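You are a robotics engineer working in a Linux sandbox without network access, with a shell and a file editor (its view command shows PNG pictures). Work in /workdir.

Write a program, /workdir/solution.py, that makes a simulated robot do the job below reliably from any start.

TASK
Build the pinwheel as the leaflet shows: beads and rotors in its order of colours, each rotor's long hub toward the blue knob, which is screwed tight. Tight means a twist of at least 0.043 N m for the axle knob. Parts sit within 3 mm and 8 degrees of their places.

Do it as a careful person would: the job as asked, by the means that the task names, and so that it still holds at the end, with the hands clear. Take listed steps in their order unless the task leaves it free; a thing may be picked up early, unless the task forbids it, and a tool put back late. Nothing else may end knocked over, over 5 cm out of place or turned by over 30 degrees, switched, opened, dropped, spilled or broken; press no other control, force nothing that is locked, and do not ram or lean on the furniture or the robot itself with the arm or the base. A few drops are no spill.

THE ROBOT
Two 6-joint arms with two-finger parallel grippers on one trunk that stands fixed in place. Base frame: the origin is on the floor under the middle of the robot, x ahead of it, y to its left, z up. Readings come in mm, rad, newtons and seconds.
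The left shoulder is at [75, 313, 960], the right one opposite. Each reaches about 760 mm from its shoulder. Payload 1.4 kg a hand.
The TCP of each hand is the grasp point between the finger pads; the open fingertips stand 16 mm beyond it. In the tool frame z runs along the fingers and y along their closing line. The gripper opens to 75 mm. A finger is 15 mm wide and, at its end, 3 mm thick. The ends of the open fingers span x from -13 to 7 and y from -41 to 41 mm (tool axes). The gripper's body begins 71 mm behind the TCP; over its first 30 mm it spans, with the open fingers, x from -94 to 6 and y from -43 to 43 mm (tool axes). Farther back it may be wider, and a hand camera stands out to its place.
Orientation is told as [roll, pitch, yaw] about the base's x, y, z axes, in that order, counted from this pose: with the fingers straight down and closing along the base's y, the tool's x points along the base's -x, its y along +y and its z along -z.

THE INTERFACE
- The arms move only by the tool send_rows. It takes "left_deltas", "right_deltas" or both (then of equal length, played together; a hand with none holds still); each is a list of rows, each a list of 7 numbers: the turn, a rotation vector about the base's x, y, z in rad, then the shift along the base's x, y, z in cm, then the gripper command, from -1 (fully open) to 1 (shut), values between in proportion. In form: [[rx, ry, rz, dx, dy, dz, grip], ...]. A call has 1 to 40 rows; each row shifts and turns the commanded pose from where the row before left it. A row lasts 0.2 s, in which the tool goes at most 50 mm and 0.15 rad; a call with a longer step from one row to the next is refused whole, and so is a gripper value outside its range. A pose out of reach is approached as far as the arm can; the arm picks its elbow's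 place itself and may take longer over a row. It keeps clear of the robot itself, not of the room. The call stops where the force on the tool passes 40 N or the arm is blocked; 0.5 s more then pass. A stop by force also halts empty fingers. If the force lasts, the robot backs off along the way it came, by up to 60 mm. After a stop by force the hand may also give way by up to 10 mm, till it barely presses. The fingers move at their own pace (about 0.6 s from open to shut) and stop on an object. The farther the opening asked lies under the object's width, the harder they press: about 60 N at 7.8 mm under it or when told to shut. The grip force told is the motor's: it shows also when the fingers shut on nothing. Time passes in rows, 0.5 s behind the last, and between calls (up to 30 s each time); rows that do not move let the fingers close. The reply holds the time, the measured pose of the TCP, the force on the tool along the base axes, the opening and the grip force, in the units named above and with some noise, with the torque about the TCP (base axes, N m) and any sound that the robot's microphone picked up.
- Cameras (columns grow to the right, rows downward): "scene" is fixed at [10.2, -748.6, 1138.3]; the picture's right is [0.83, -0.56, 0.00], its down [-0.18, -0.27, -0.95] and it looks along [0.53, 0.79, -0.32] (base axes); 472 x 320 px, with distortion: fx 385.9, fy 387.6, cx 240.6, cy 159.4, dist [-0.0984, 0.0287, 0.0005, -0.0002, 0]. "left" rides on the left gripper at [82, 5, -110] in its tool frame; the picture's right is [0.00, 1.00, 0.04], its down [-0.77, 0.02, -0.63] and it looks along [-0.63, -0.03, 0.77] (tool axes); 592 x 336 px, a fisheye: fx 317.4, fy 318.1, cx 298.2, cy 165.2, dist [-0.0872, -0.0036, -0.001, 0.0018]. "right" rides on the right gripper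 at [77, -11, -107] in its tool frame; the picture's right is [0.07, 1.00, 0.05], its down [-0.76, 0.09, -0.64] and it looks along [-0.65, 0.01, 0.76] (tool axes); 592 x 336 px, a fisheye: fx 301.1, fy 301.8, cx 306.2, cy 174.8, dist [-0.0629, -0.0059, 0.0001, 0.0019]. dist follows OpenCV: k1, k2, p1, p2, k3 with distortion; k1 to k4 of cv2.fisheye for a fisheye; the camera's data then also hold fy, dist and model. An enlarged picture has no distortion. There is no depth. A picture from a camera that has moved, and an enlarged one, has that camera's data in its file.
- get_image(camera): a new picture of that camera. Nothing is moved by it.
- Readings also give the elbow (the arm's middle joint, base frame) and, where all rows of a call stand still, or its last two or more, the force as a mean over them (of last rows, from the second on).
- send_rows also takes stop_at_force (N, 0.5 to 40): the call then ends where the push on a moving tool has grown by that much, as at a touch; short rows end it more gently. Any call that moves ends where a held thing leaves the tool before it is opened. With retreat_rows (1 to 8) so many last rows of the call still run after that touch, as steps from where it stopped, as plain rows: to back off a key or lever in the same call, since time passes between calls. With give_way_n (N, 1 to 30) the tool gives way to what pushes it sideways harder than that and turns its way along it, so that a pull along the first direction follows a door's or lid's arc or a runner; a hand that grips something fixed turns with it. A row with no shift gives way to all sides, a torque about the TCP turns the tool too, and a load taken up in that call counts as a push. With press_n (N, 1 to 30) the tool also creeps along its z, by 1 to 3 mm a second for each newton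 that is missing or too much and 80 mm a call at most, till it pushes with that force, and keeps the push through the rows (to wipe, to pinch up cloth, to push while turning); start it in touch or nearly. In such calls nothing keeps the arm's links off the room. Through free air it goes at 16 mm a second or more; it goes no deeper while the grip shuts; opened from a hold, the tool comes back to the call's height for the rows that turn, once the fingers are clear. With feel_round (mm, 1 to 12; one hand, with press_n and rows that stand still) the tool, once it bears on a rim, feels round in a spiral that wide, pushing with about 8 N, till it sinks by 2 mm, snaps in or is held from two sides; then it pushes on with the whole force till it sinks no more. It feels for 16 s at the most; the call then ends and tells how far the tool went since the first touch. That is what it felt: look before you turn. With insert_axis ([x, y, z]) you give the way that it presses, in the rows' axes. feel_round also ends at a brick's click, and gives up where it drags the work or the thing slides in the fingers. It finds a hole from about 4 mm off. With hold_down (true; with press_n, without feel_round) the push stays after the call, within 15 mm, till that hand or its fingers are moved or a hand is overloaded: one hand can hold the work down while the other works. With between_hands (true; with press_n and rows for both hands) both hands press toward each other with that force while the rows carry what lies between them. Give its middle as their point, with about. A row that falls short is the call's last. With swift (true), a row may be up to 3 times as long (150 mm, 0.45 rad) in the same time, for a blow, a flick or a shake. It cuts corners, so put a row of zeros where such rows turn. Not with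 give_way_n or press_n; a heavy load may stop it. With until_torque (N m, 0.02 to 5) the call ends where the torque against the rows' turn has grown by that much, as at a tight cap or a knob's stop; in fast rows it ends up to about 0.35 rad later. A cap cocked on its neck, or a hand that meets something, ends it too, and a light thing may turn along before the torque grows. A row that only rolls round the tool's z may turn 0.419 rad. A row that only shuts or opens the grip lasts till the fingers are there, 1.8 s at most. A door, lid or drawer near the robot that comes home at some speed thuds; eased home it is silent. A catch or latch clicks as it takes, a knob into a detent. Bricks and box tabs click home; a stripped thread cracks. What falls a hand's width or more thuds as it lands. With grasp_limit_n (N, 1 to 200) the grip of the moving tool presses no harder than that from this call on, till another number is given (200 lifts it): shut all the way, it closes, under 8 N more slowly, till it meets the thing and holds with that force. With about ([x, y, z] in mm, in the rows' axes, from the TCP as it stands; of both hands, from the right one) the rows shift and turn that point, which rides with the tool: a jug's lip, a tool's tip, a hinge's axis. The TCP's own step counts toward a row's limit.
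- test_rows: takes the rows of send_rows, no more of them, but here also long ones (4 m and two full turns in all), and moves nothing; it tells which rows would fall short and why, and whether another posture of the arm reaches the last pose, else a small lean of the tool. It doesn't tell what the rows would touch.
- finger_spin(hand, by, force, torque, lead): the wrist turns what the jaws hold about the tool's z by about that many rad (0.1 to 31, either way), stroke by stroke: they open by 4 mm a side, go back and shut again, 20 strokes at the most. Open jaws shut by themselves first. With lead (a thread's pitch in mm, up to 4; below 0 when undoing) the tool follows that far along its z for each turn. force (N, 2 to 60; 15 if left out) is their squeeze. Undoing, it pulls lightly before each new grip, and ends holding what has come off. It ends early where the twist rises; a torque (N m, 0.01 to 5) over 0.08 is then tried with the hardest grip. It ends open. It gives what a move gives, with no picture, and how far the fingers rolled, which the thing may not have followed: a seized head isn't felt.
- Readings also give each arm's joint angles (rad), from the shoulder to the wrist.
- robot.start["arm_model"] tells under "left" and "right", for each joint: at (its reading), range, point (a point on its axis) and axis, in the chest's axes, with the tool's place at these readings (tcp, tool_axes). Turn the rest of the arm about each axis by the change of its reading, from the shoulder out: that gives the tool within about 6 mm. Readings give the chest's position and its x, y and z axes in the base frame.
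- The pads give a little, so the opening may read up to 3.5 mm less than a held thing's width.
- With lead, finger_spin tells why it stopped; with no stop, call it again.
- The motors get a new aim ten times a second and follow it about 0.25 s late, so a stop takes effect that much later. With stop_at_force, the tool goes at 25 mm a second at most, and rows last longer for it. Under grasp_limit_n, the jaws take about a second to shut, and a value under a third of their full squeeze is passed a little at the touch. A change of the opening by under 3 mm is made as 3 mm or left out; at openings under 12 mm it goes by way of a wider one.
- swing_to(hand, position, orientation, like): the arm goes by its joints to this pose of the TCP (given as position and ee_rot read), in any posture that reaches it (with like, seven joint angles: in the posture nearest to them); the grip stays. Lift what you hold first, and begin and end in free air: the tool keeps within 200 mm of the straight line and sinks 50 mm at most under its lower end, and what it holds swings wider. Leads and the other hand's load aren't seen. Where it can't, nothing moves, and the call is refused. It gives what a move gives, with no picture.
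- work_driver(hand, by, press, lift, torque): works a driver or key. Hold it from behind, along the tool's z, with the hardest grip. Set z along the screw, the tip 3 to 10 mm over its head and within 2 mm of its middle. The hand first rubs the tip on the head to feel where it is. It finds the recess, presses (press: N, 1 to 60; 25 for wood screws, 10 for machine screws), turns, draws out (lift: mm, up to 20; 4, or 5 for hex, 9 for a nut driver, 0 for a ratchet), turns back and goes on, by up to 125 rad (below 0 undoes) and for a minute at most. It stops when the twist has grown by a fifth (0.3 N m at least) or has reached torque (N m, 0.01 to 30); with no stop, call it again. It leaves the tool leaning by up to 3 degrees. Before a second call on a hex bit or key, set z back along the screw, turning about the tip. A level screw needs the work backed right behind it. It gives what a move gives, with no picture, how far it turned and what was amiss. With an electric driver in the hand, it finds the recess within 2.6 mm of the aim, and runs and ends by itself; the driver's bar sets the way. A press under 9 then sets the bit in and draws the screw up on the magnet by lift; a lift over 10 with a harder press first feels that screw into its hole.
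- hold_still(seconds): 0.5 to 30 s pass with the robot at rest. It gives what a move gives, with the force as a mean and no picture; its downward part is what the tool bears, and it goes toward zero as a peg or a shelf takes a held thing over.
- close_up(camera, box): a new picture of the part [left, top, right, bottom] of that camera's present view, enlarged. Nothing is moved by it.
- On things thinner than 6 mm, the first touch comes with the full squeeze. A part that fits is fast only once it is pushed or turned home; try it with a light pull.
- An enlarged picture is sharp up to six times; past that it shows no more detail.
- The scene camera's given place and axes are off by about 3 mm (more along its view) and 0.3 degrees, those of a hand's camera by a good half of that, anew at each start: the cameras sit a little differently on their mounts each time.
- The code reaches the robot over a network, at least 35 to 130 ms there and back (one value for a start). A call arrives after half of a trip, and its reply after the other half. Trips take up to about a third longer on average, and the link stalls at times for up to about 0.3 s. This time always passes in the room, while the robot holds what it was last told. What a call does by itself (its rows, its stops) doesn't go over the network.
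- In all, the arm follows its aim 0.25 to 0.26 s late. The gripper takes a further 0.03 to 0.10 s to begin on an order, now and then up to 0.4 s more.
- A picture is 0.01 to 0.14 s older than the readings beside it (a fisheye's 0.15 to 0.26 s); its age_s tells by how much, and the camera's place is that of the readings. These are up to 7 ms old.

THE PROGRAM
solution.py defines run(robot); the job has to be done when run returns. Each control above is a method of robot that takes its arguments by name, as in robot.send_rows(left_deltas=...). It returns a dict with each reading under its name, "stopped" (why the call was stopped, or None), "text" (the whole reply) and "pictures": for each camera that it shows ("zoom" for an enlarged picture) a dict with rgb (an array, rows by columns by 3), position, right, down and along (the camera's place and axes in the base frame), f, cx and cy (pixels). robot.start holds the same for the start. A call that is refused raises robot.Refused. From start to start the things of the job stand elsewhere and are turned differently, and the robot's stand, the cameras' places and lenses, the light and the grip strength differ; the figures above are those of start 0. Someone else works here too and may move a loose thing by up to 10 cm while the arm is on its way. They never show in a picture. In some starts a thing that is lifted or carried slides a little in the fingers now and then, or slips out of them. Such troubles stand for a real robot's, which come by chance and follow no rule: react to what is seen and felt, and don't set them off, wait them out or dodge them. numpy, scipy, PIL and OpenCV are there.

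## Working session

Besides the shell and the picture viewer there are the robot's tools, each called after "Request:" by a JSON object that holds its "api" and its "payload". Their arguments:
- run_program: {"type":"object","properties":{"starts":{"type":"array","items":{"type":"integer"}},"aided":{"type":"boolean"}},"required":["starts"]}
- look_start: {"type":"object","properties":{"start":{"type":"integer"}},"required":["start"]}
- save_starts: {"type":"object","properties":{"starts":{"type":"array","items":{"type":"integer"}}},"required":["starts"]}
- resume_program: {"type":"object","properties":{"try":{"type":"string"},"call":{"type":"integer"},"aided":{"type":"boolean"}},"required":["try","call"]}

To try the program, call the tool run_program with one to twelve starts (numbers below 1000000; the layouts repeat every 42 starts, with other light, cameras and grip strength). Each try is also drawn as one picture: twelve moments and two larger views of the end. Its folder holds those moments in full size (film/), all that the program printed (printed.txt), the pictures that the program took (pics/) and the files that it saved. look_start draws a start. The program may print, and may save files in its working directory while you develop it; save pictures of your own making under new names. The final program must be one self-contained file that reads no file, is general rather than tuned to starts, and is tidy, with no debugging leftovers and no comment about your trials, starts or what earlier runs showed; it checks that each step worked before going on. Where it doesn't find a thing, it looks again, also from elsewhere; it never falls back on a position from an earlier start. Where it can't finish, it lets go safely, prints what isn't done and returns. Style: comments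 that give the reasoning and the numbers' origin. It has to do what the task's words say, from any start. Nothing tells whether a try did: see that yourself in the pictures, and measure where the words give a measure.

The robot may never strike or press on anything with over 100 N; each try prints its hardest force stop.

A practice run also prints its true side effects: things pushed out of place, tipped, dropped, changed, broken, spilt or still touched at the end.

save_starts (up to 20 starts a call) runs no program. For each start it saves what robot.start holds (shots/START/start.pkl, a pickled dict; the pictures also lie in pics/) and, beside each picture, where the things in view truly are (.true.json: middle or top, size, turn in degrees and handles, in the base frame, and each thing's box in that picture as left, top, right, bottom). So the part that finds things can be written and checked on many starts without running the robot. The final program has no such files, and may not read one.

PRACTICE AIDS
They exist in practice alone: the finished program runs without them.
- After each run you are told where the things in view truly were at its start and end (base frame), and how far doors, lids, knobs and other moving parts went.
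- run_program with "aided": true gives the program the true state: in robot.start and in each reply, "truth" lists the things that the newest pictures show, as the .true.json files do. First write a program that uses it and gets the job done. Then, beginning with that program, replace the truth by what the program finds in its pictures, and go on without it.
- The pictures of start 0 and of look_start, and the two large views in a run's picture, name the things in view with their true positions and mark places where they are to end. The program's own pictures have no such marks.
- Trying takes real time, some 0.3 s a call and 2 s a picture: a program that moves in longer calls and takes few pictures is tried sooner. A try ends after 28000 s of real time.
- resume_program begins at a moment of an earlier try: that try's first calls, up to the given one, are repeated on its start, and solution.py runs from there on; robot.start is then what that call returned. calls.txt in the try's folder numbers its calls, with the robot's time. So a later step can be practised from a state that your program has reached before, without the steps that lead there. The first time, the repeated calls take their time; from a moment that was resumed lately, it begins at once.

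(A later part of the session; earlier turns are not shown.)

View /tmp/m.jpg

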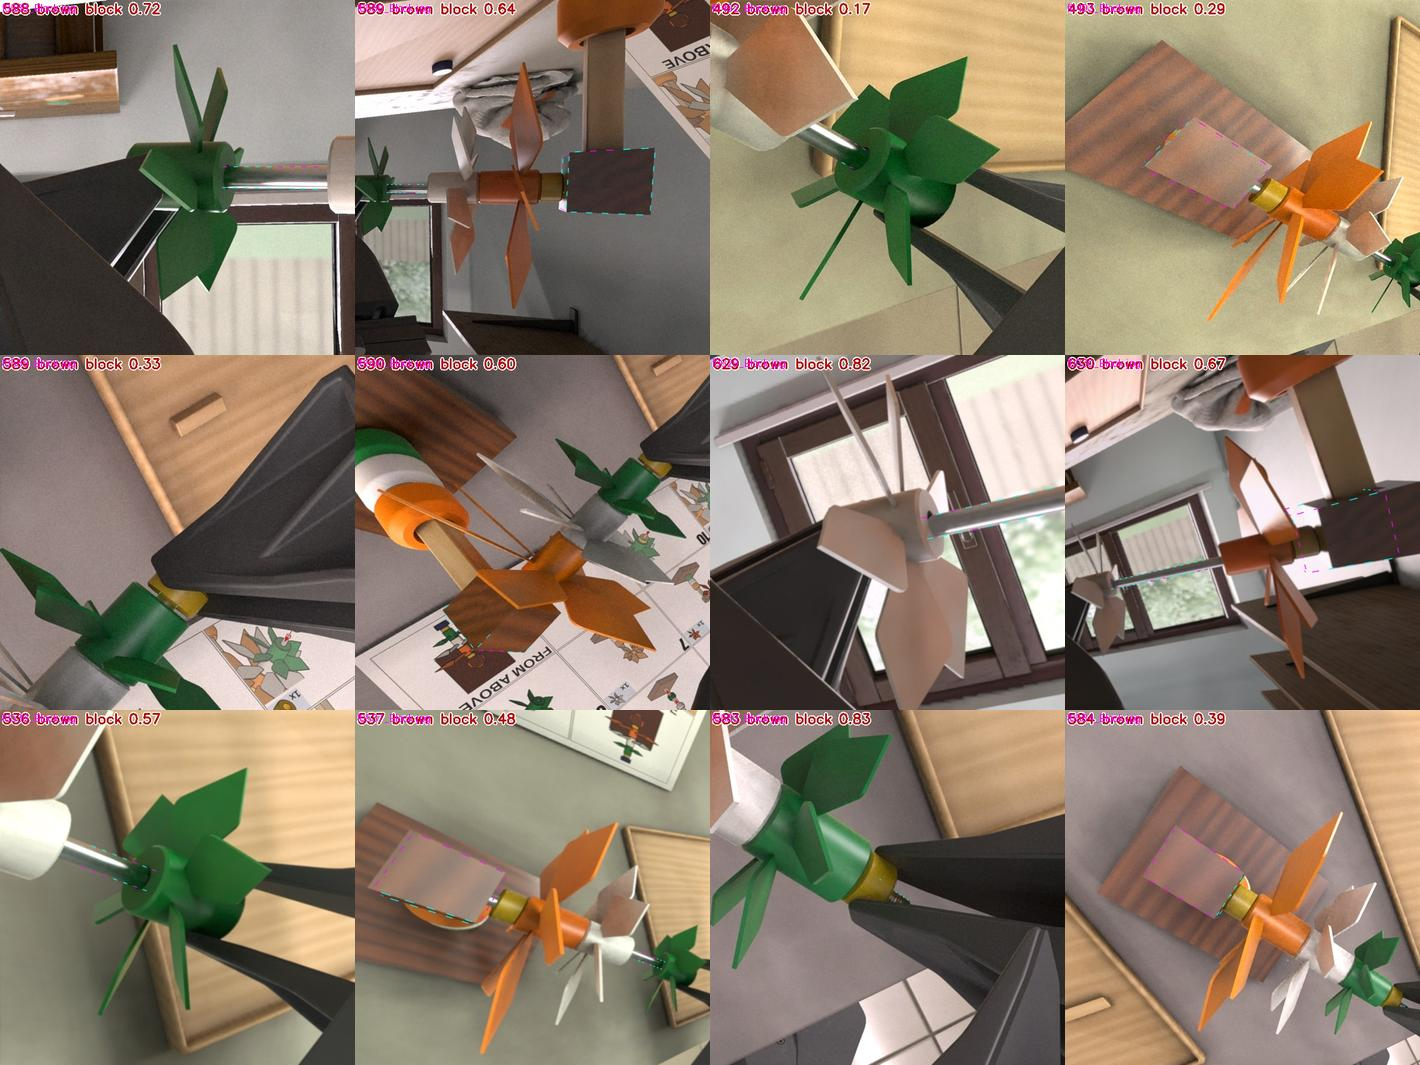

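```bash
cd /workdir && wc -l src/*.py && cat src/i_join.py
```

```text
   174 src/a_geom.py
   114 src/b_view.py
   126 src/c_fit.py
   421 src/d_things.py
   286 src/e_arm.py
   189 src/f_room.py
   162 src/g_calibrate.py
   156 src/h_handle.py
   369 src/i_join.py
   144 src/j_survey.py
   126 src/k_build.py
  2267 total


# ---------------------------------------------------------------- joining two parts
# The arm alone gets a part to within 2 to 5 mm of its place. So the other hand's camera looks
# at the part and its host from two sides, and the part's grasp is corrected by what it sees.

def sightlines(room, eye, face, sights, without):
    """Joints, ways and distances from which the camera sees a face. sights are the least and the
    greatest sine of its angle over the face."""
    n = 6000
    ways = turned(face.R, direction(RANDOM.uniform(-np.pi, np.pi, n), np.arcsin(RANDOM.uniform(*sights, n))))
    far = 150 + 320 * RANDOM.uniform(size=n) ** 2
    q, i = room.viewpoints(eye, face(np.vstack([corners((-6, -6, 0.5), (6, 6, 10)), -4 * Z])), ways, far, without)
    return q, ways[i], far[i]


def from_two_sides(room, eye, face, sights, focus, without, shoot, read):
    """Takes the camera round a face, until read makes sense of what shoot got at two places well
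    apart. The newest pictures come first."""
    q, ways, far = sightlines(room, eye, face, sights, without)
    clear = room.gauge(eye)(q) > 25
    q, ways, far = q[clear], ways[clear], far[clear]
    # Best are near views that take in all of the focus, with the table as a plain background,
    # but not from so high that its top glares.
    camera, other = eye.tool(q) @ eye.mount, room.other(eye)
    seen = eye.sees(camera.inv()(focus), 0) & ~Solids(other.bulk()).hide(camera.p[:, None], focus)
    cost = far / 200 - 5 * seen.mean(1) - np.minimum(ways[:, 2], 0.3) + 3 * np.maximum(ways[:, 2] - 0.7, 0)
    visits = []
    for _ in range(min(5, len(q))):
        partners = [way for way, _ in visits] or ways
        order = np.argsort(cost + 1 / (norm(np.cross(ways[:, None], partners)).max(1) + 0.01) + 0.3 * norm(q - eye.q))
        went = room.go_to_first(eye, q[order])
        way = ways[order[went or 0]]
        cost += 2 * (angle_between(ways, way) < 0.25)
        if went is not None:
            views = shoot()
            for other_way, other_views in visits:
                result = norm(np.cross(way, other_way)) > 0.4 and read(views + other_views)
                if result:
                    return result
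            visits.append((way, views))


class Joint:
    """A held thing on its way onto or into a host. Depths count from the host's mouth."""

    def __init__(self, room, arm, host, spin):
        self.room, self.arm, self.eye = room, arm, room.other(arm)
        self.thing, self.host, self.spin = arm.held, host, spin
        self.sway = np.multiply(host.standing_spread, [2, 1, 0.3, 1, 1, 1])     # the host's spread when it is touched
        self.squint = np.zeros(3)   # how far the watching camera is off, where it stands now

    goal = property(lambda self: self.host.mouth() @ self.spin)
    depth = property(lambda self: -self.goal.inv()(self.thing.pose.p)[2])
    up = property(lambda self: Z - self.goal.z[2] * self.goal.z)    # across the axis, so none on an upright one

    def tool(self, depth, turn=0 * Z):
        return self.goal @ Pose(rot(turn), -np.multiply.outer(depth, Z)) @ self.arm.grasp.inv()

    def last_free(self, tools, width, leeway=0.03):
        """Up to which of these poses the arm can follow, with the fingers that far apart."""
        q, clearance = self.arm.joints(tools[1:]), self.room.gauge(self.arm, [self.thing], width)
        return np.cumprod((clearance(q) > 0) & (self.arm.leeway(q) > leeway), 0).sum(0)

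    def pictures(self):
        """Close-ups of the mouth and of the whole host."""
        frames = self.goal(drum(18, -35, 35)), self.host.focus()
        return [self.room.picture(self.eye, frame, [self.thing, self.host]) for frame in frames]

    def read(self, views, host_spread, wobble):
        """The fits of host and thing, or None if either is in doubt."""
        host = self.host.fit([view.amended(self.thing) for view in views], host_spread, wobble)
        close = [view.amended(self.host, -shift) for view, shift in zip(views, host.shifts)][::2]
        thing = self.thing.fit(close, self.thing.held_spread, wobble / 3)
        if len(close) > 1 and min(thing.shares) < 0.8:  # it may have slid or swivelled between the pads
            slid = self.thing.fit(close, (5, 2, 5, 0.02, 0.12, 0.02), wobble / 3, self.arm.grasp.inv() @ Pose(p=8 * Z))
            thing = slid if slid.score > 1.1 * thing.score else thing
        if host.share > 0.5 and min(thing.shares) > 0.55:
            return host, thing

    def study(self, host_spread):
        focus = np.vstack([self.host.focus(), self.goal(drum(7, -22, -12)), self.thing.pose(drum(5, 3, 9))])
        fits = from_two_sides(self.room, self.eye, self.goal, self.thing.sights, focus, [self.thing, self.host],
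                              self.pictures, lambda views: self.read(views, host_spread, 0.6))
        self.squint = fits[0].shifts[0] if fits else np.zeros(3)
        return fits

    def measure(self):
        """A large correction moves the wrist, with errors of its own, and so calls for another look."""
        for _ in range(3):
            fits = self.study(self.host.standing_spread)
            if not fits:
                raise Trouble(f"the {self.thing} isn't seen at the {self.host}")
            step = self.thing.pose.step_to(fits[1].pose)
            self.room.move_built(self.host, fits[0].pose)
            self.thing.pose = fits[1].pose
            self.arm.grasp = self.arm.pose.inv() @ self.thing.pose
            if self.arm.leeway(self.arm.joints(self.tool(np.array([-10, 15])))).min() < 0:
                raise Trouble(f"the {self.thing} has turned too far in the fingers")
            if norm(step[:3]) < 7 and norm(step[3:]) < 4 * DEG:
                return
            self.stand_off()
        raise Trouble(f"the looks at the {self.thing} don't agree")

    def glance(self):
        """Where the thing is against the mouth, which it may be pushing aside. One view mostly does."""
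        views = [view.amended(None, -self.squint) for view in self.pictures()]
        fits = self.read(views, self.sway, 0) or self.study(self.sway)
        if fits:
            return (self.host.mouth(fits[0].pose) @ self.spin).inv()(fits[1].pose.p)

    def mouth_now(self):
        views = [view.amended(self.thing, -self.squint) for view in self.pictures()]
        return self.host.mouth(self.host.fit(views, self.sway).pose)

    def is_on(self, depth):
        """A part that rides on the rim is off the middle, and only seems a little deep. One that is
        well on may be hidden, but then the arm's readings tell its place well enough."""
        at = self.glance() if depth < 5 else self.mouth_now().inv()(self.thing.pose.p)
        return at is not None and norm(at[:2]) < 8 and -at[2] > max(depth, 0.3 + 0.5 * norm(at[:2]))

    def stand_off(self):
        """Leaves a gap before the mouth that the camera can look into past thing and fingertips."""
        tool = self.tool(min(-9, self.arm.grasp.inv()(FINGER[:2])[:, 2].min() - 12))
        self.arm.slide(tool, 0.08, False)   # slowly, so that a tilted host doesn't fall back with a jolt
        self.arm.settle(tool, self.arm.grasp.p, 2.5)

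    def run_up(self, bite):
        """Each move ends about 0.7 mm off at random. Steps that all go the same way share the same
        friction, so their misses can be averaged. On the level axle, a touch tips the pinwheel up
        and folds the wrist down; a part that comes a little high is helped on by that."""
        arm, point, axis = self.arm, self.arm.grasp.p, self.goal.z
        marks = self.goal.p - np.outer([-15, -10, -7, -4.5, -2, bite], axis) + 0.8 * self.up
        arm.settle(self.tool(-7), point, 5)
        arm.nudge(point, marks[0])
        arm.nudge(point, marks[1])
        for here, there, share in zip(marks[1:], marks[2:], (0.5, 0.4, 0.3, 0.25)):
            step = there - here + share * (here - self.thing.pose.p)
            arm.creep(point, np.linspace(0, step, int(norm(step) / 1.5) + 2)[1:])

    def stir(self, point, radii):
        """Takes a point of the tool round the axis, in circles that pass through these radii."""
        turns = np.arange(1, 8 * len(radii) + 9) / 8
        circles = direction(2 * np.pi * turns) * np.interp(turns, range(len(radii) + 2), [0, *radii, 0])[:, None]
        self.arm.creep(point, turned(self.goal.R, circles))

    def coax(self, depth):
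        """Whether the thing is that deep, if need be after stirring it off a rim or shoulder. The
        host goes along for the first 3 mm or so."""
        if self.is_on(depth):
            return True
        self.stir(self.arm.grasp.p, (2.7, 4.1, 5.5))
        return self.is_on(depth)

    def enter(self, least, go_on):
        """Just in, which does no harm if it misses; then go_on takes it so deep that there is no doubt."""
        for _ in range(10):
            self.measure()
            self.run_up(3.5)
            if self.coax(least) and go_on():
                return
            self.stand_off()
        raise Trouble(f"the {self.thing} doesn't go onto the {self.host}")

    def inspect(self, depth, spread):
        """How deep the thing really sits, now that it is free of the fingers."""
        room, thing = self.room, self.thing
        places = [self.goal.shifted((short - depth) * self.goal.z) for short in (0, 2.5 * spread)]
        focus = np.vstack([place(thing.pose.inv()(thing.focus())) for place in places])
        thing.pose = places[0]
        top = thing.pose @ Pose(p=thing.height * thing.scale * Z)

        def read(views):
            sought = thing.plugged()
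            for sought.pose in places:
                fit = sought.fit(views, (2.5, 2.5, spread, *thing.held_spread[3:]), 0.6)
                if thing.is_seen(fit, views):
                    return fit

        for eye in self.arm, self.eye:
            room.make_way(eye)
            fit = from_two_sides(room, eye, top, (0.25, 0.85), focus, [thing, self.host],
                                 lambda: [room.picture(eye, focus, [thing], 15)], read)
            if fit:
                thing.pose = fit.pose
                return self.depth
        raise Lost(f"the {thing} isn't seen on the {self.host}")

    def complete(self, depth):
        """Tells whether the thing got that deep."""
        try:
            self.room.go(self.arm, self.arm.joints(self.tool(-25)))
            self.stand_off()
            self.put_on(depth)
        except Trouble:
            at = self.goal.inv()(self.thing.pose.p)
            if norm(at[:2]) > 10 or at[2] > 25:
                raise
            if at[2] > 0:   # otherwise it is on its host, and safest left there
                self.arm.slide(self.tool(-25))
                raise
        return self.leave(depth)


class Threading(Joint):
    """A loose part. It is slid on as far as the hand can go; its weight or the next part does the rest."""
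    WELL_ON, PAST_STEP = 18, 13.5   # the axle's thread ends 10.5 mm deep, in a step of 0.5 mm

    def rock(self):
        """Tilts the thing to every side in turn: 3 degrees lift its bore's edge over the step, and
        8 would jam it. Stirring would only take the loosely standing pinwheel along."""
        sides = direction(np.arange(9) * 45 * DEG)
        tools = self.tool(self.WELL_ON, np.multiply.outer(np.linspace(0, 6 * DEG, 5), sides))
        q = self.arm.joints(tools)
        self.arm.follow([*q[self.last_free(tools, self.thing.width), range(len(sides))], q[0, 0]], 0.3, False)

    def go_on(self):
        self.arm.slide(self.tool(self.WELL_ON), 0.1, False)
        if self.is_on(self.PAST_STEP):
            return True
        self.rock()
        return self.is_on(self.PAST_STEP)

    def put_on(self, depth):
        self.enter(1.2, self.go_on)
        self.room.make_way(self.arm)
        # The axle gives way upward only, and least near the block, where a short part would bind.
        tools = self.tool(np.linspace(self.depth, min(depth, 7 * self.thing.height), 40)).shifted(self.up)
        self.arm.slide(tools[self.last_free(tools, self.thing.width + 2 * MARGIN)], 0.2, False)

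    def leave(self, depth):
        """A bead has to drop home. A part on the axle only has to leave room for the next to get on."""
        drops, left_at = self.goal.z[2] > 0.9, self.depth
        let_go(self.arm, self.thing, (20 + left_at) * self.goal.z)
        seen = self.inspect(depth if drops else left_at, 5)
        self.host.bare = max(seen / Thing.scale - self.thing.height, 11)
        self.thing.pose = self.goal.shifted(-depth * self.goal.z)
        return seen > (depth - 5 if drops else self.thing.height + 4)


class Seating(Joint):
    """A close-fitting square part. From 8 mm on it stands by itself, and mostly drops home when let go."""

    def push(self, depth, most):
        """Pushes a newton harder whenever the thing hardly moves, until it stands still at that
        depth. A square part wedges when the hand is a hair to one side; wiggling frees it."""
        arm, force, stalls = self.arm, 2, 0
        while stalls < 3 and force <= most:
            was = self.depth
            if arm.lean(self.tool(min(was + 1, depth)), arm.grasp.p, -force * self.goal.z):
                break
            if self.depth < min(was + 1.5, depth - 2) and force > 3:
                self.stir(8 * Z, (2.5, 2.5))
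            if self.depth < was + 1.5:
                force, stalls = force + 1, stalls + (self.depth > depth - 2)
        arm.lean(self.tool(min(self.depth, depth)), arm.grasp.p, 0 * Z)

    def put_on(self, depth):
        def go_on():
            self.room.make_way(self.arm)
            self.push(depth, 8)
            return self.depth > 8

        self.enter(0.6, go_on)

    def leave(self, depth):
        arm, thing = self.arm, self.thing
        for most in 8, 12, 16, None:
            let_go(arm, thing, -35 * arm.pose.z)
            home = self.inspect(depth, 2.5) > depth - 2.5
            if home or not most:
                return home
            self.room.make_way(arm)
            seize(self.room, arm, thing, arm.grasp.inv(), -35 * (thing.pose @ arm.grasp.inv()).z)
            self.push(depth, most)


class Screwing(Joint):
    """The knob on the axle's thread. Angles count clockwise from the spin that it came in."""
    PITCH, CATCH = 1.0, 3.5     # the thread's pitch, and the depth at which it begins
    TURNS = 4, 12   # it has 4.6 turns, and takes more as the pads slip
    # The twist asked for is 0.043 N m, and readings scatter by 0.015. With this grip the pads slip
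    # at about 0.15 N m, a third of what would tip the pinwheel over.
    TWIST, SQUEEZE = 0.06, 10
    TRIAL = 12 * DEG    # enough to take up the give of wrist and pinwheel
    tight = False

    twist = property(lambda self: self.arm.moment @ self.goal.z)
    angle = property(lambda self: -heading((self.goal.inv() @ self.thing.pose).x))

    def arc(self):
        """How far the hand can turn to either side."""
        angles = np.outer(np.arange(0, 120, 5) * DEG, [-1, 1])
        tools = self.tool(np.array([[-7], [self.CATCH]]), -np.multiply.outer(angles[:, None], Z))
        return angles[self.last_free(tools, self.thing.width + 2 * MARGIN + 3, 0.06).min(0), [0, 1]]

    def turn(self, start, end, depth, pace, free=False, **options):
        tools = self.tool(depth, -np.outer(np.linspace(start, end, 12), Z))
        return self.arm.follow(self.arm.joints(tools), pace, free, **options)

    def drawn_along(self, before):
        """How far the last spacer and hub have come toward the knob since that picture."""
        after, axis = self.pictures()[0], self.goal.z
        plane = np.array([axis, unit(np.cross(axis, self.goal.p - after.pose.p))])
        patch = self.goal.p + np.mgrid[-28:-7, -9:10].reshape(2, -1).T @ plane
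        shifts = np.mgrid[-8:16:0.5, -6:6.5:0.5].reshape(2, -1).T
        moved = patch + (shifts @ plane)[:, None]
        shown = self.eye.sees(before.pose.inv()(patch), 0) & self.eye.sees(after.pose.inv()(moved), 0)
        change = colour_axes(after.sample(after.project(moved))) - colour_axes(before.sample(before.project(patch)))
        return shifts[(((norm(change[..., 1:]) * shown).sum(1) + 5) / (shown.sum(1) + 5)).argmin(), 0]

    def engage(self):
        """Sets the knob on with a turn, and tries it with a light pull. That has to draw the axle
        along by more than the 5.5 mm of play that the stick has. Gives the angle that it is left at."""
        for _ in range(10):
            self.measure()
            before = self.pictures()[0]
            self.run_up(self.CATCH)
            self.coax(1.2)
            on = min(self.arc()[1], Knob.stroke[1])
            self.turn(0, on, self.CATCH, 0.4)
            self.turn(on, on, -7, 0.06)
            if self.drawn_along(before) > 6.5:
                self.turn(on, on, self.CATCH, 0.06)
                return on
            self.turn(on, 0, -12, 0.6)  # well clear, since a mere touch might make it catch unnoticed
            self.stand_off()
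        raise Trouble("the knob doesn't catch the thread")

    def release(self):
        self.arm.grip(self.thing.width + 2 * MARGIN + 3)
        self.arm.grasp = Pose(self.arm.grasp.R, (-3, 0, 5) - 7 * self.arm.grasp.z)  # in the middle of the pads from now on

    def resistance(self, angle, depth):
        """The twist that the knob withstands: the reading after a little more turning, less that
        after the same move with open fingers, which is the wrist's own friction."""
        self.turn(angle, angle + self.TRIAL, depth, 0.3)
        gripping = self.twist
        self.release()
        self.turn(angle + self.TRIAL, angle, depth, 0.6)
        self.turn(angle, angle + self.TRIAL, depth, 0.3)
        return gripping - self.twist

    def put_on(self, seat):
        """Stroke by stroke, until the knob has withstood the twist three times running. One such
        reading in twenty comes from the wrist's friction alone."""
        angle, turns, withstood = self.engage(), 0.0, 0
        self.room.make_way(self.arm)
        start, end = self.arc() - (0, self.TRIAL)
        self.release()
        for _ in range(int(self.TURNS[1] * 2 * np.pi / max(end - start, self.TRIAL))):
            depth = min(self.CATCH + self.PITCH * turns, seat)
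            self.turn(angle, start, depth, 1.0, True)
            self.arm.grip(0, grasp_limit_n=self.SQUEEZE)
            stopped = self.turn(start, start + self.TRIAL if withstood else end, depth, 0.9, until_torque=self.TWIST + 0.01)
            angle = np.clip(self.angle, start, end)
            turns += (angle - start) / (2 * np.pi)
            if stopped or turns > self.TURNS[0]:
                withstood = withstood + 1 if self.resistance(angle, depth) > self.TWIST else 0
            else:
                withstood = 0
                self.release()
            self.tight = withstood == 3
            if self.tight:
                break

    def leave(self, seat):
        let_go(self.arm, self.thing, 25 * self.goal.z)
        return self.inspect(seat, 5) > seat - 6 and self.tight  # the pull leaves the stick leaning by up to its play
```

```bash
cd /workdir && cat src/k_build.py && cat dev/full.py && cat /tmp/deep.py /tmp/d2.py
```

```text
# ---------------------------------------------------------------- the job

# How deep each part goes, at scale 1, as measured on the built pinwheel.
STICK_DEPTH, BLOCK_DEPTH, KNOB_DEPTH = 23.7, 17.5, 9.4
DROOP = 2.8 * DEG   # of the laden axle, from the play of stick and block


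def places_on(host, thing, spins, depth):
    """The poses that the hand must be able to give a part: before the mouth, and well on."""
    mouth, shares = host.mouth(), np.linspace(0, 1, 4)
    places = along(mouth @ spins, mouth.z, [25, *-shares * min(depth, 80 if mouth.z[2] > 0.9 else 45)])
    return places @ Pose(rot(Z, -np.r_[0, np.linspace(*thing.stroke, 4)][:, None]))


def choice_at(room, host, thing, spins, depth):
    """An arm suits the worse the fewer places the other one has to watch from."""
    there = Choice(room, thing, places_on(host, thing, spins, depth))
    for cost, arm in zip(there.cost, room.arms):
        cost += 150 / (1 + len(sightlines(room, room.other(arm), host.mouth(), thing.sights, [thing, host])[0]))
    return there


def axle_spin(room, block, stick):
    """The block fits the square stick in four ways. This is the one that suits the arms best."""
    lying, costs = block.pose, []
    for k in range(4):
        trips = [(Choice.lying(room, block, lying), choice_at(room, stick, block, stick.spins()[[k]], BLOCK_DEPTH))]
        block.pose = stick.mouth().shifted(-BLOCK_DEPTH * Z) @ stick.spins()[k] @ Pose(rot(Y, DROOP))
        for part in room.all((Spacer, Rotor, Knob)):
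            depth = KNOB_DEPTH if isinstance(part, Knob) else Block.shaft
            trips.append((Choice.lying(room, part, part.pose), choice_at(room, block, part, part.spins(), depth)))
        block.pose = lying
        costs.append(sum(min(a.to(b), a.cost.min() + b.cost.min() + DETOUR, 100) for a, b in trips))
    return stick.spins()[[np.argmin(costs)]]


def set_down(room, arm):
    """Puts what the arm holds on a free spot, as it lies there by itself."""
    thing, other, best = arm.held, room.other(arm), (np.inf, None)
    room.go_to_first(other, [other.rest])
    for spot, drawback in free_spots(room, thing):
        poses = thing.alike(spot)
        cost = drawback + strain(room, arm, thing, arm.grasp.inv()[None], along(poses, Z, [0, HOVER]))[0]
        best = min(best, (cost.min(), poses[cost.argmin()]), key=lambda pair: pair[0])
    if not np.isfinite(best[0]):
        raise NoWay(f"no place to put the {thing} down")
    put(room, arm, best[1])


def join(room, thing, host, depth):
    spins = axle_spin(room, thing, host) if isinstance(thing, Block) else thing.spins()
    arm = fetch(room, thing, choice_at(room, host, thing, spins, depth))
    cost = strain(room, arm, thing, arm.grasp.inv()[None], places_on(host, thing, spins, depth))
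    if not np.isfinite(cost.min()):
        raise NoWay(f"the {thing} can't be fitted in the grip that it is in")
    kind = Screwing if isinstance(thing, Knob) else Threading if isinstance(thing, Turned) else Seating
    if not kind(room, arm, host, spins[cost.argmin()]).complete(depth):
        raise Trouble(f"the {thing} isn't home")


def mount(room, thing, host, depth):
    """Fetches a part and joins it to its host, starting afresh when something goes amiss."""
    for _ in range(8):
        try:
            return join(room, thing, host, depth * Thing.scale)
        except Trouble as trouble:
            holder = room.holder()
            if not holder and not isinstance(trouble, (Lost, NoWay)):
                raise
            print(f"{trouble}; starting that step afresh")
            if isinstance(trouble, NoWay):
                thing.stroke = np.multiply(thing.stroke, 0.85)  # shorter strokes need less room
            if holder:
                set_down(room, holder)
                follow_foot(room)
            else:
                find_again(room, thing)
    raise Trouble(f"the {thing} couldn't be fitted")


def steps(room):
    """Each part in the leaflet's order, with its host and its depth."""
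    bead_colours, rotor_colours = read_leaflet(room)
    foot, stick, block, knob = (room.all(kind)[0] for kind in (Foot, Stick, Block, Knob))
    beads = sorted(room.all(Bead), key=lambda bead: bead_colours.index(bead.colour))
    rotors = sorted(room.all(Rotor), key=lambda rotor: rotor_colours.index(rotor.colour))
    first, last = room.all(Spacer)
    yield stick, foot, STICK_DEPTH
    for i, bead in enumerate(beads):
        yield bead, stick, Stick.height - STICK_DEPTH - i * Bead.height
    yield block, stick, BLOCK_DEPTH
    depth = Block.shaft
    for thing in first, *rotors, last:
        yield thing, block, depth
        depth -= thing.height
    yield knob, block, KNOB_DEPTH


def build(room):
    try:
        calibrate(room)
    except Trouble as trouble:  # someone may have moved the foot meanwhile
        print(f"{trouble}; calibrating afresh")
        calibrate(room)
    survey(room)
    for thing, host, depth in steps(room):
        mount(room, thing, host, depth)
        room.built.append(thing)


def run(robot):
    room = Room(robot)
    try:
        build(room)
        print("The pinwheel is built and its knob is tight.")
    except Exception as trouble:    # whatever it is, the hands still have to come clear
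        fitted = ", ".join(str(thing) for thing in room.built[1:]) or "nothing"
        print(f"The pinwheel isn't finished: {trouble}. Fitted so far: {fitted}; all other parts are still to be fitted.")
    try:
        if room.holder():
            set_down(room, room.holder())
        room.rest()
    except (Trouble, robot.Refused) as trouble:
        print(f"The hands couldn't be taken clear: {trouble}.")
def tr(*names): return [(t['name'][-5:], t['centre'], t['yaw'], t['tilt']) for t in TRUTH.get('now', []) if any(n in t['name'] for n in names) and t['centre'][2] > 0]
_pick = pick
def pick(*a):
    r = _pick(*a); arm = r[0]; g = arm.grasp.inv(); say('picked', arm.held, arm.side, g.p, g.z, 'w', arm.width, round(arm.held.width, 1), 'cost %.1f' % a[2].to(a[3])); return r
_gl = Joint.glance
def gl(s): r = _gl(s); say('  glance', r, 'believed', s.goal.inv()(s.thing.pose.p)); return r
Joint.glance = gl
_mn = Joint.mouth_now
def mn(s): r = _mn(s); say('  deep', (r @ s.spin).inv()(s.thing.pose.p), 'believed', s.goal.inv()(s.thing.pose.p)); return r
Joint.mouth_now = mn
_da = Screwing.drawn_along
def da(s, b): r = _da(s, b); say('  drawn', r); return r
Screwing.drawn_along = da
_me = Joint.measure
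def me(s):
    h, g = s.host.mouth(), s.arm.grasp; _me(s); say('  measured host', dd(h, s.host.mouth()), 'grasp', dd(g, s.arm.grasp))
Joint.measure = me
_in = Joint.inspect
def ins(s, depth, within): r = _in(s, depth, within); say('  inspected', s.thing, r, s.goal.inv()(s.thing.pose.p), 'want %.1f' % depth); return r
Joint.inspect = ins
_cr = Arm.creep
def cr(s, *a):
    if len(a[1]) > 30: say('     stir')
    return _cr(s, *a)
Arm.creep = cr
_le = Arm.lean; PUSH = []
def le(s, tool, point, force):
    r = _le(s, tool, point, force); PUSH.append('%d:%.1f' % (round(norm(force)), s.pose(point)[2] % 100))
    if not norm(force): say('  push', ' '.join(PUSH)); PUSH.clear()
    return r
Arm.lean = le
_ro = Threading.rock
def ro(s): say('     rock'); _ro(s)
Threading.rock = ro
_re = Screwing.resistance
def re_(s, a, d): r = _re(s, a, d); say('  resistance %d at %d d %.1f' % (1000 * r, a / DEG, d)); return r
Screwing.resistance = re_
_tu = Screwing.turn
def tu(s, a, b, d, *k, **o):
    r = _tu(s, a, b, d, *k, **o)
    if o and (r or s.twist > 0.05) or k[0] == 0.3: say('  stroke %d %d d %.1f M %d w %.1f' % (a / DEG, s.angle / DEG, d, 1000 * s.arm.moment @ s.goal.z, s.arm.width))
    return r
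Screwing.turn = tu
_fo = Arm.follow
def fo(s, *a, **k):
    had = s.bias.any(); r = _fo(s, *a, **k)
    if had and not s.bias.any(): say('  resync', s.side, (WRENCH[-1][3] - WRENCH[-1][4]) * 1000)
    return r
Arm.follow = fo
_fp = find_part
def find_part(room, arm, thing, flat):
    n = COUNT[0]; r = _fp(room, arm, thing, flat)
    if not r or COUNT[0] - n > 5: say('find', thing, r, COUNT[0] - n, thing.pose.p)
    return r
FIRST, LAST = 0, 11
_survey, _mount, _steps, _run, _build = survey, mount, steps, run, build; ST = []
def survey(room): DRAW[0] = True; say('calibrated %.4f' % Thing.scale); _survey(room)
def steps(room):
    ST[:] = _steps(room); say([s[0].colour for s in ST]); return ST[:LAST]
def mount(room, *a): checkpoint('s%d' % (len(room.built) - 1), (room, list(ST))); _mount(room, *a)
_fa = find_again
def find_again(room, thing): was = thing.pose; _fa(room, thing); say('found again', thing, pp(thing.pose), 'was', pp(was))
def build(room):
    ROOM.append(room)
    try:
        if not BLOB: return _build(room)
        old, ST[:] = restore(room.left.robot, BLOB); room.__dict__.update(old.__dict__); DRAW[0] = True
        for thing, host, depth in ST[len(room.built) - 1:LAST]: mount(room, thing, host, depth); room.built.append(thing)
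    except Exception: say(traceback.format_exc()); raise
ROOM = []
def run(robot):
    robot = Spy(robot); DRAW[0] = False
    if BLOB: Room.__init__ = lambda s, r: setattr(s, 'left', type('A', (), dict(robot=r)))
    try: _run(robot)
    except Exception: print_exc()
    say('real %d s, cpu %d s' % (time.time() - T0, time.process_time())); dump(ROOM[0])
exec(open('/workdir/tools/lib.py').read())
def deeps(pattern,part=0,parts=1):
  for d in sorted(glob.glob(f'/workdir/runs/{pattern}'))[part::parts]:
    run=os.path.basename(d); L=pickle.load(open(d+'/log.pkl','rb')); lines=[l for l in open(d+'/log.txt') if l.startswith('[')]
    F=sorted([f for f in glob.glob(d+'/pics/*.png') if '/000_' not in f],key=lambda f:int(os.path.basename(f).split('_')[0])); E=list(zip(L['views'],F))
    def view(e,f):
        j=json.load(open(f[:-3]+'json')); j['rgb']=np.array(Image.open(f).convert('RGB')); v=View(j); v.pose=Pose(e['R'],e['p']); v.screens=e['screens']; v.fits=e['fits']; v.n=e['n']; return v
    s=0
    for l in lines:
        n=int(l[1:].split()[0])
        if 'CHECKPOINT' in l:
            s=int(l.split()[-1][1:]); room=load_cp(run,'s%d'%s) if s>=5 else None
        if s<5: continue
        if 'measured' in l: M=[e for e,f in E if e['n']<=n][-2]['fits']
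        if ' deep ' in l:
            a=np.array(l.split('deep')[1].replace('believed','').replace('[',' ').replace(']',' ').split(),float)
            blk=room.all(Block)[0]; blk.pose=Pose(*M['brown block'][:2])
            if run<'058': tip=blk.pose(np.array([115.5,0,18.6])*Thing.scale); blk.pose=blk.pose@Pose(rot(Y,-0.45*DEG)); blk.pose=blk.pose.shifted(tip-blk.mouth().p)
            name=[k for k in M if k!='brown block'][0]; t=[t for t in room.things if str(t)==name and t not in room.built][0]; t.pose=blk.mouth()@Pose(p=a[5]*Z)
            yield run,n,s,room,blk,t,a,[view(e,f) for e,f in E if n-2<e['n']<=n]
import pickle,numpy as np
np.set_printoptions(precision=2,suppress=True,linewidth=200)
O=pickle.load(open('/tmp/d1_0.pkl','rb'))+pickle.load(open('/tmp/d1_1.pkl','rb')); print(len(O))
on=[o for o in O if o[3][2]<-13.5]
print('on: share',np.percentile([o[4][0,3] for o in on],[0,1,2,5,25,50]),'count',np.percentile([o[4][0,5] for o in on],[0,1,2,5,25,50]))
for run,n,s,a,R in O:
    b=R[1+R[1:,4].argmax()]
    if (a[2]<-13.5)!=(b[2]<-13.5) or b[3]<0.62 or abs(b[2]-a[2])>2 or (a[2]<-13.5 and (np.hypot(*a[:2])>4.5 or abs(a[2]-a[5])>2.5)): print(run[:3],run[-3:],n,s,a[[0,1,2,5]],'old',R[0,2:4],'new',b)
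```

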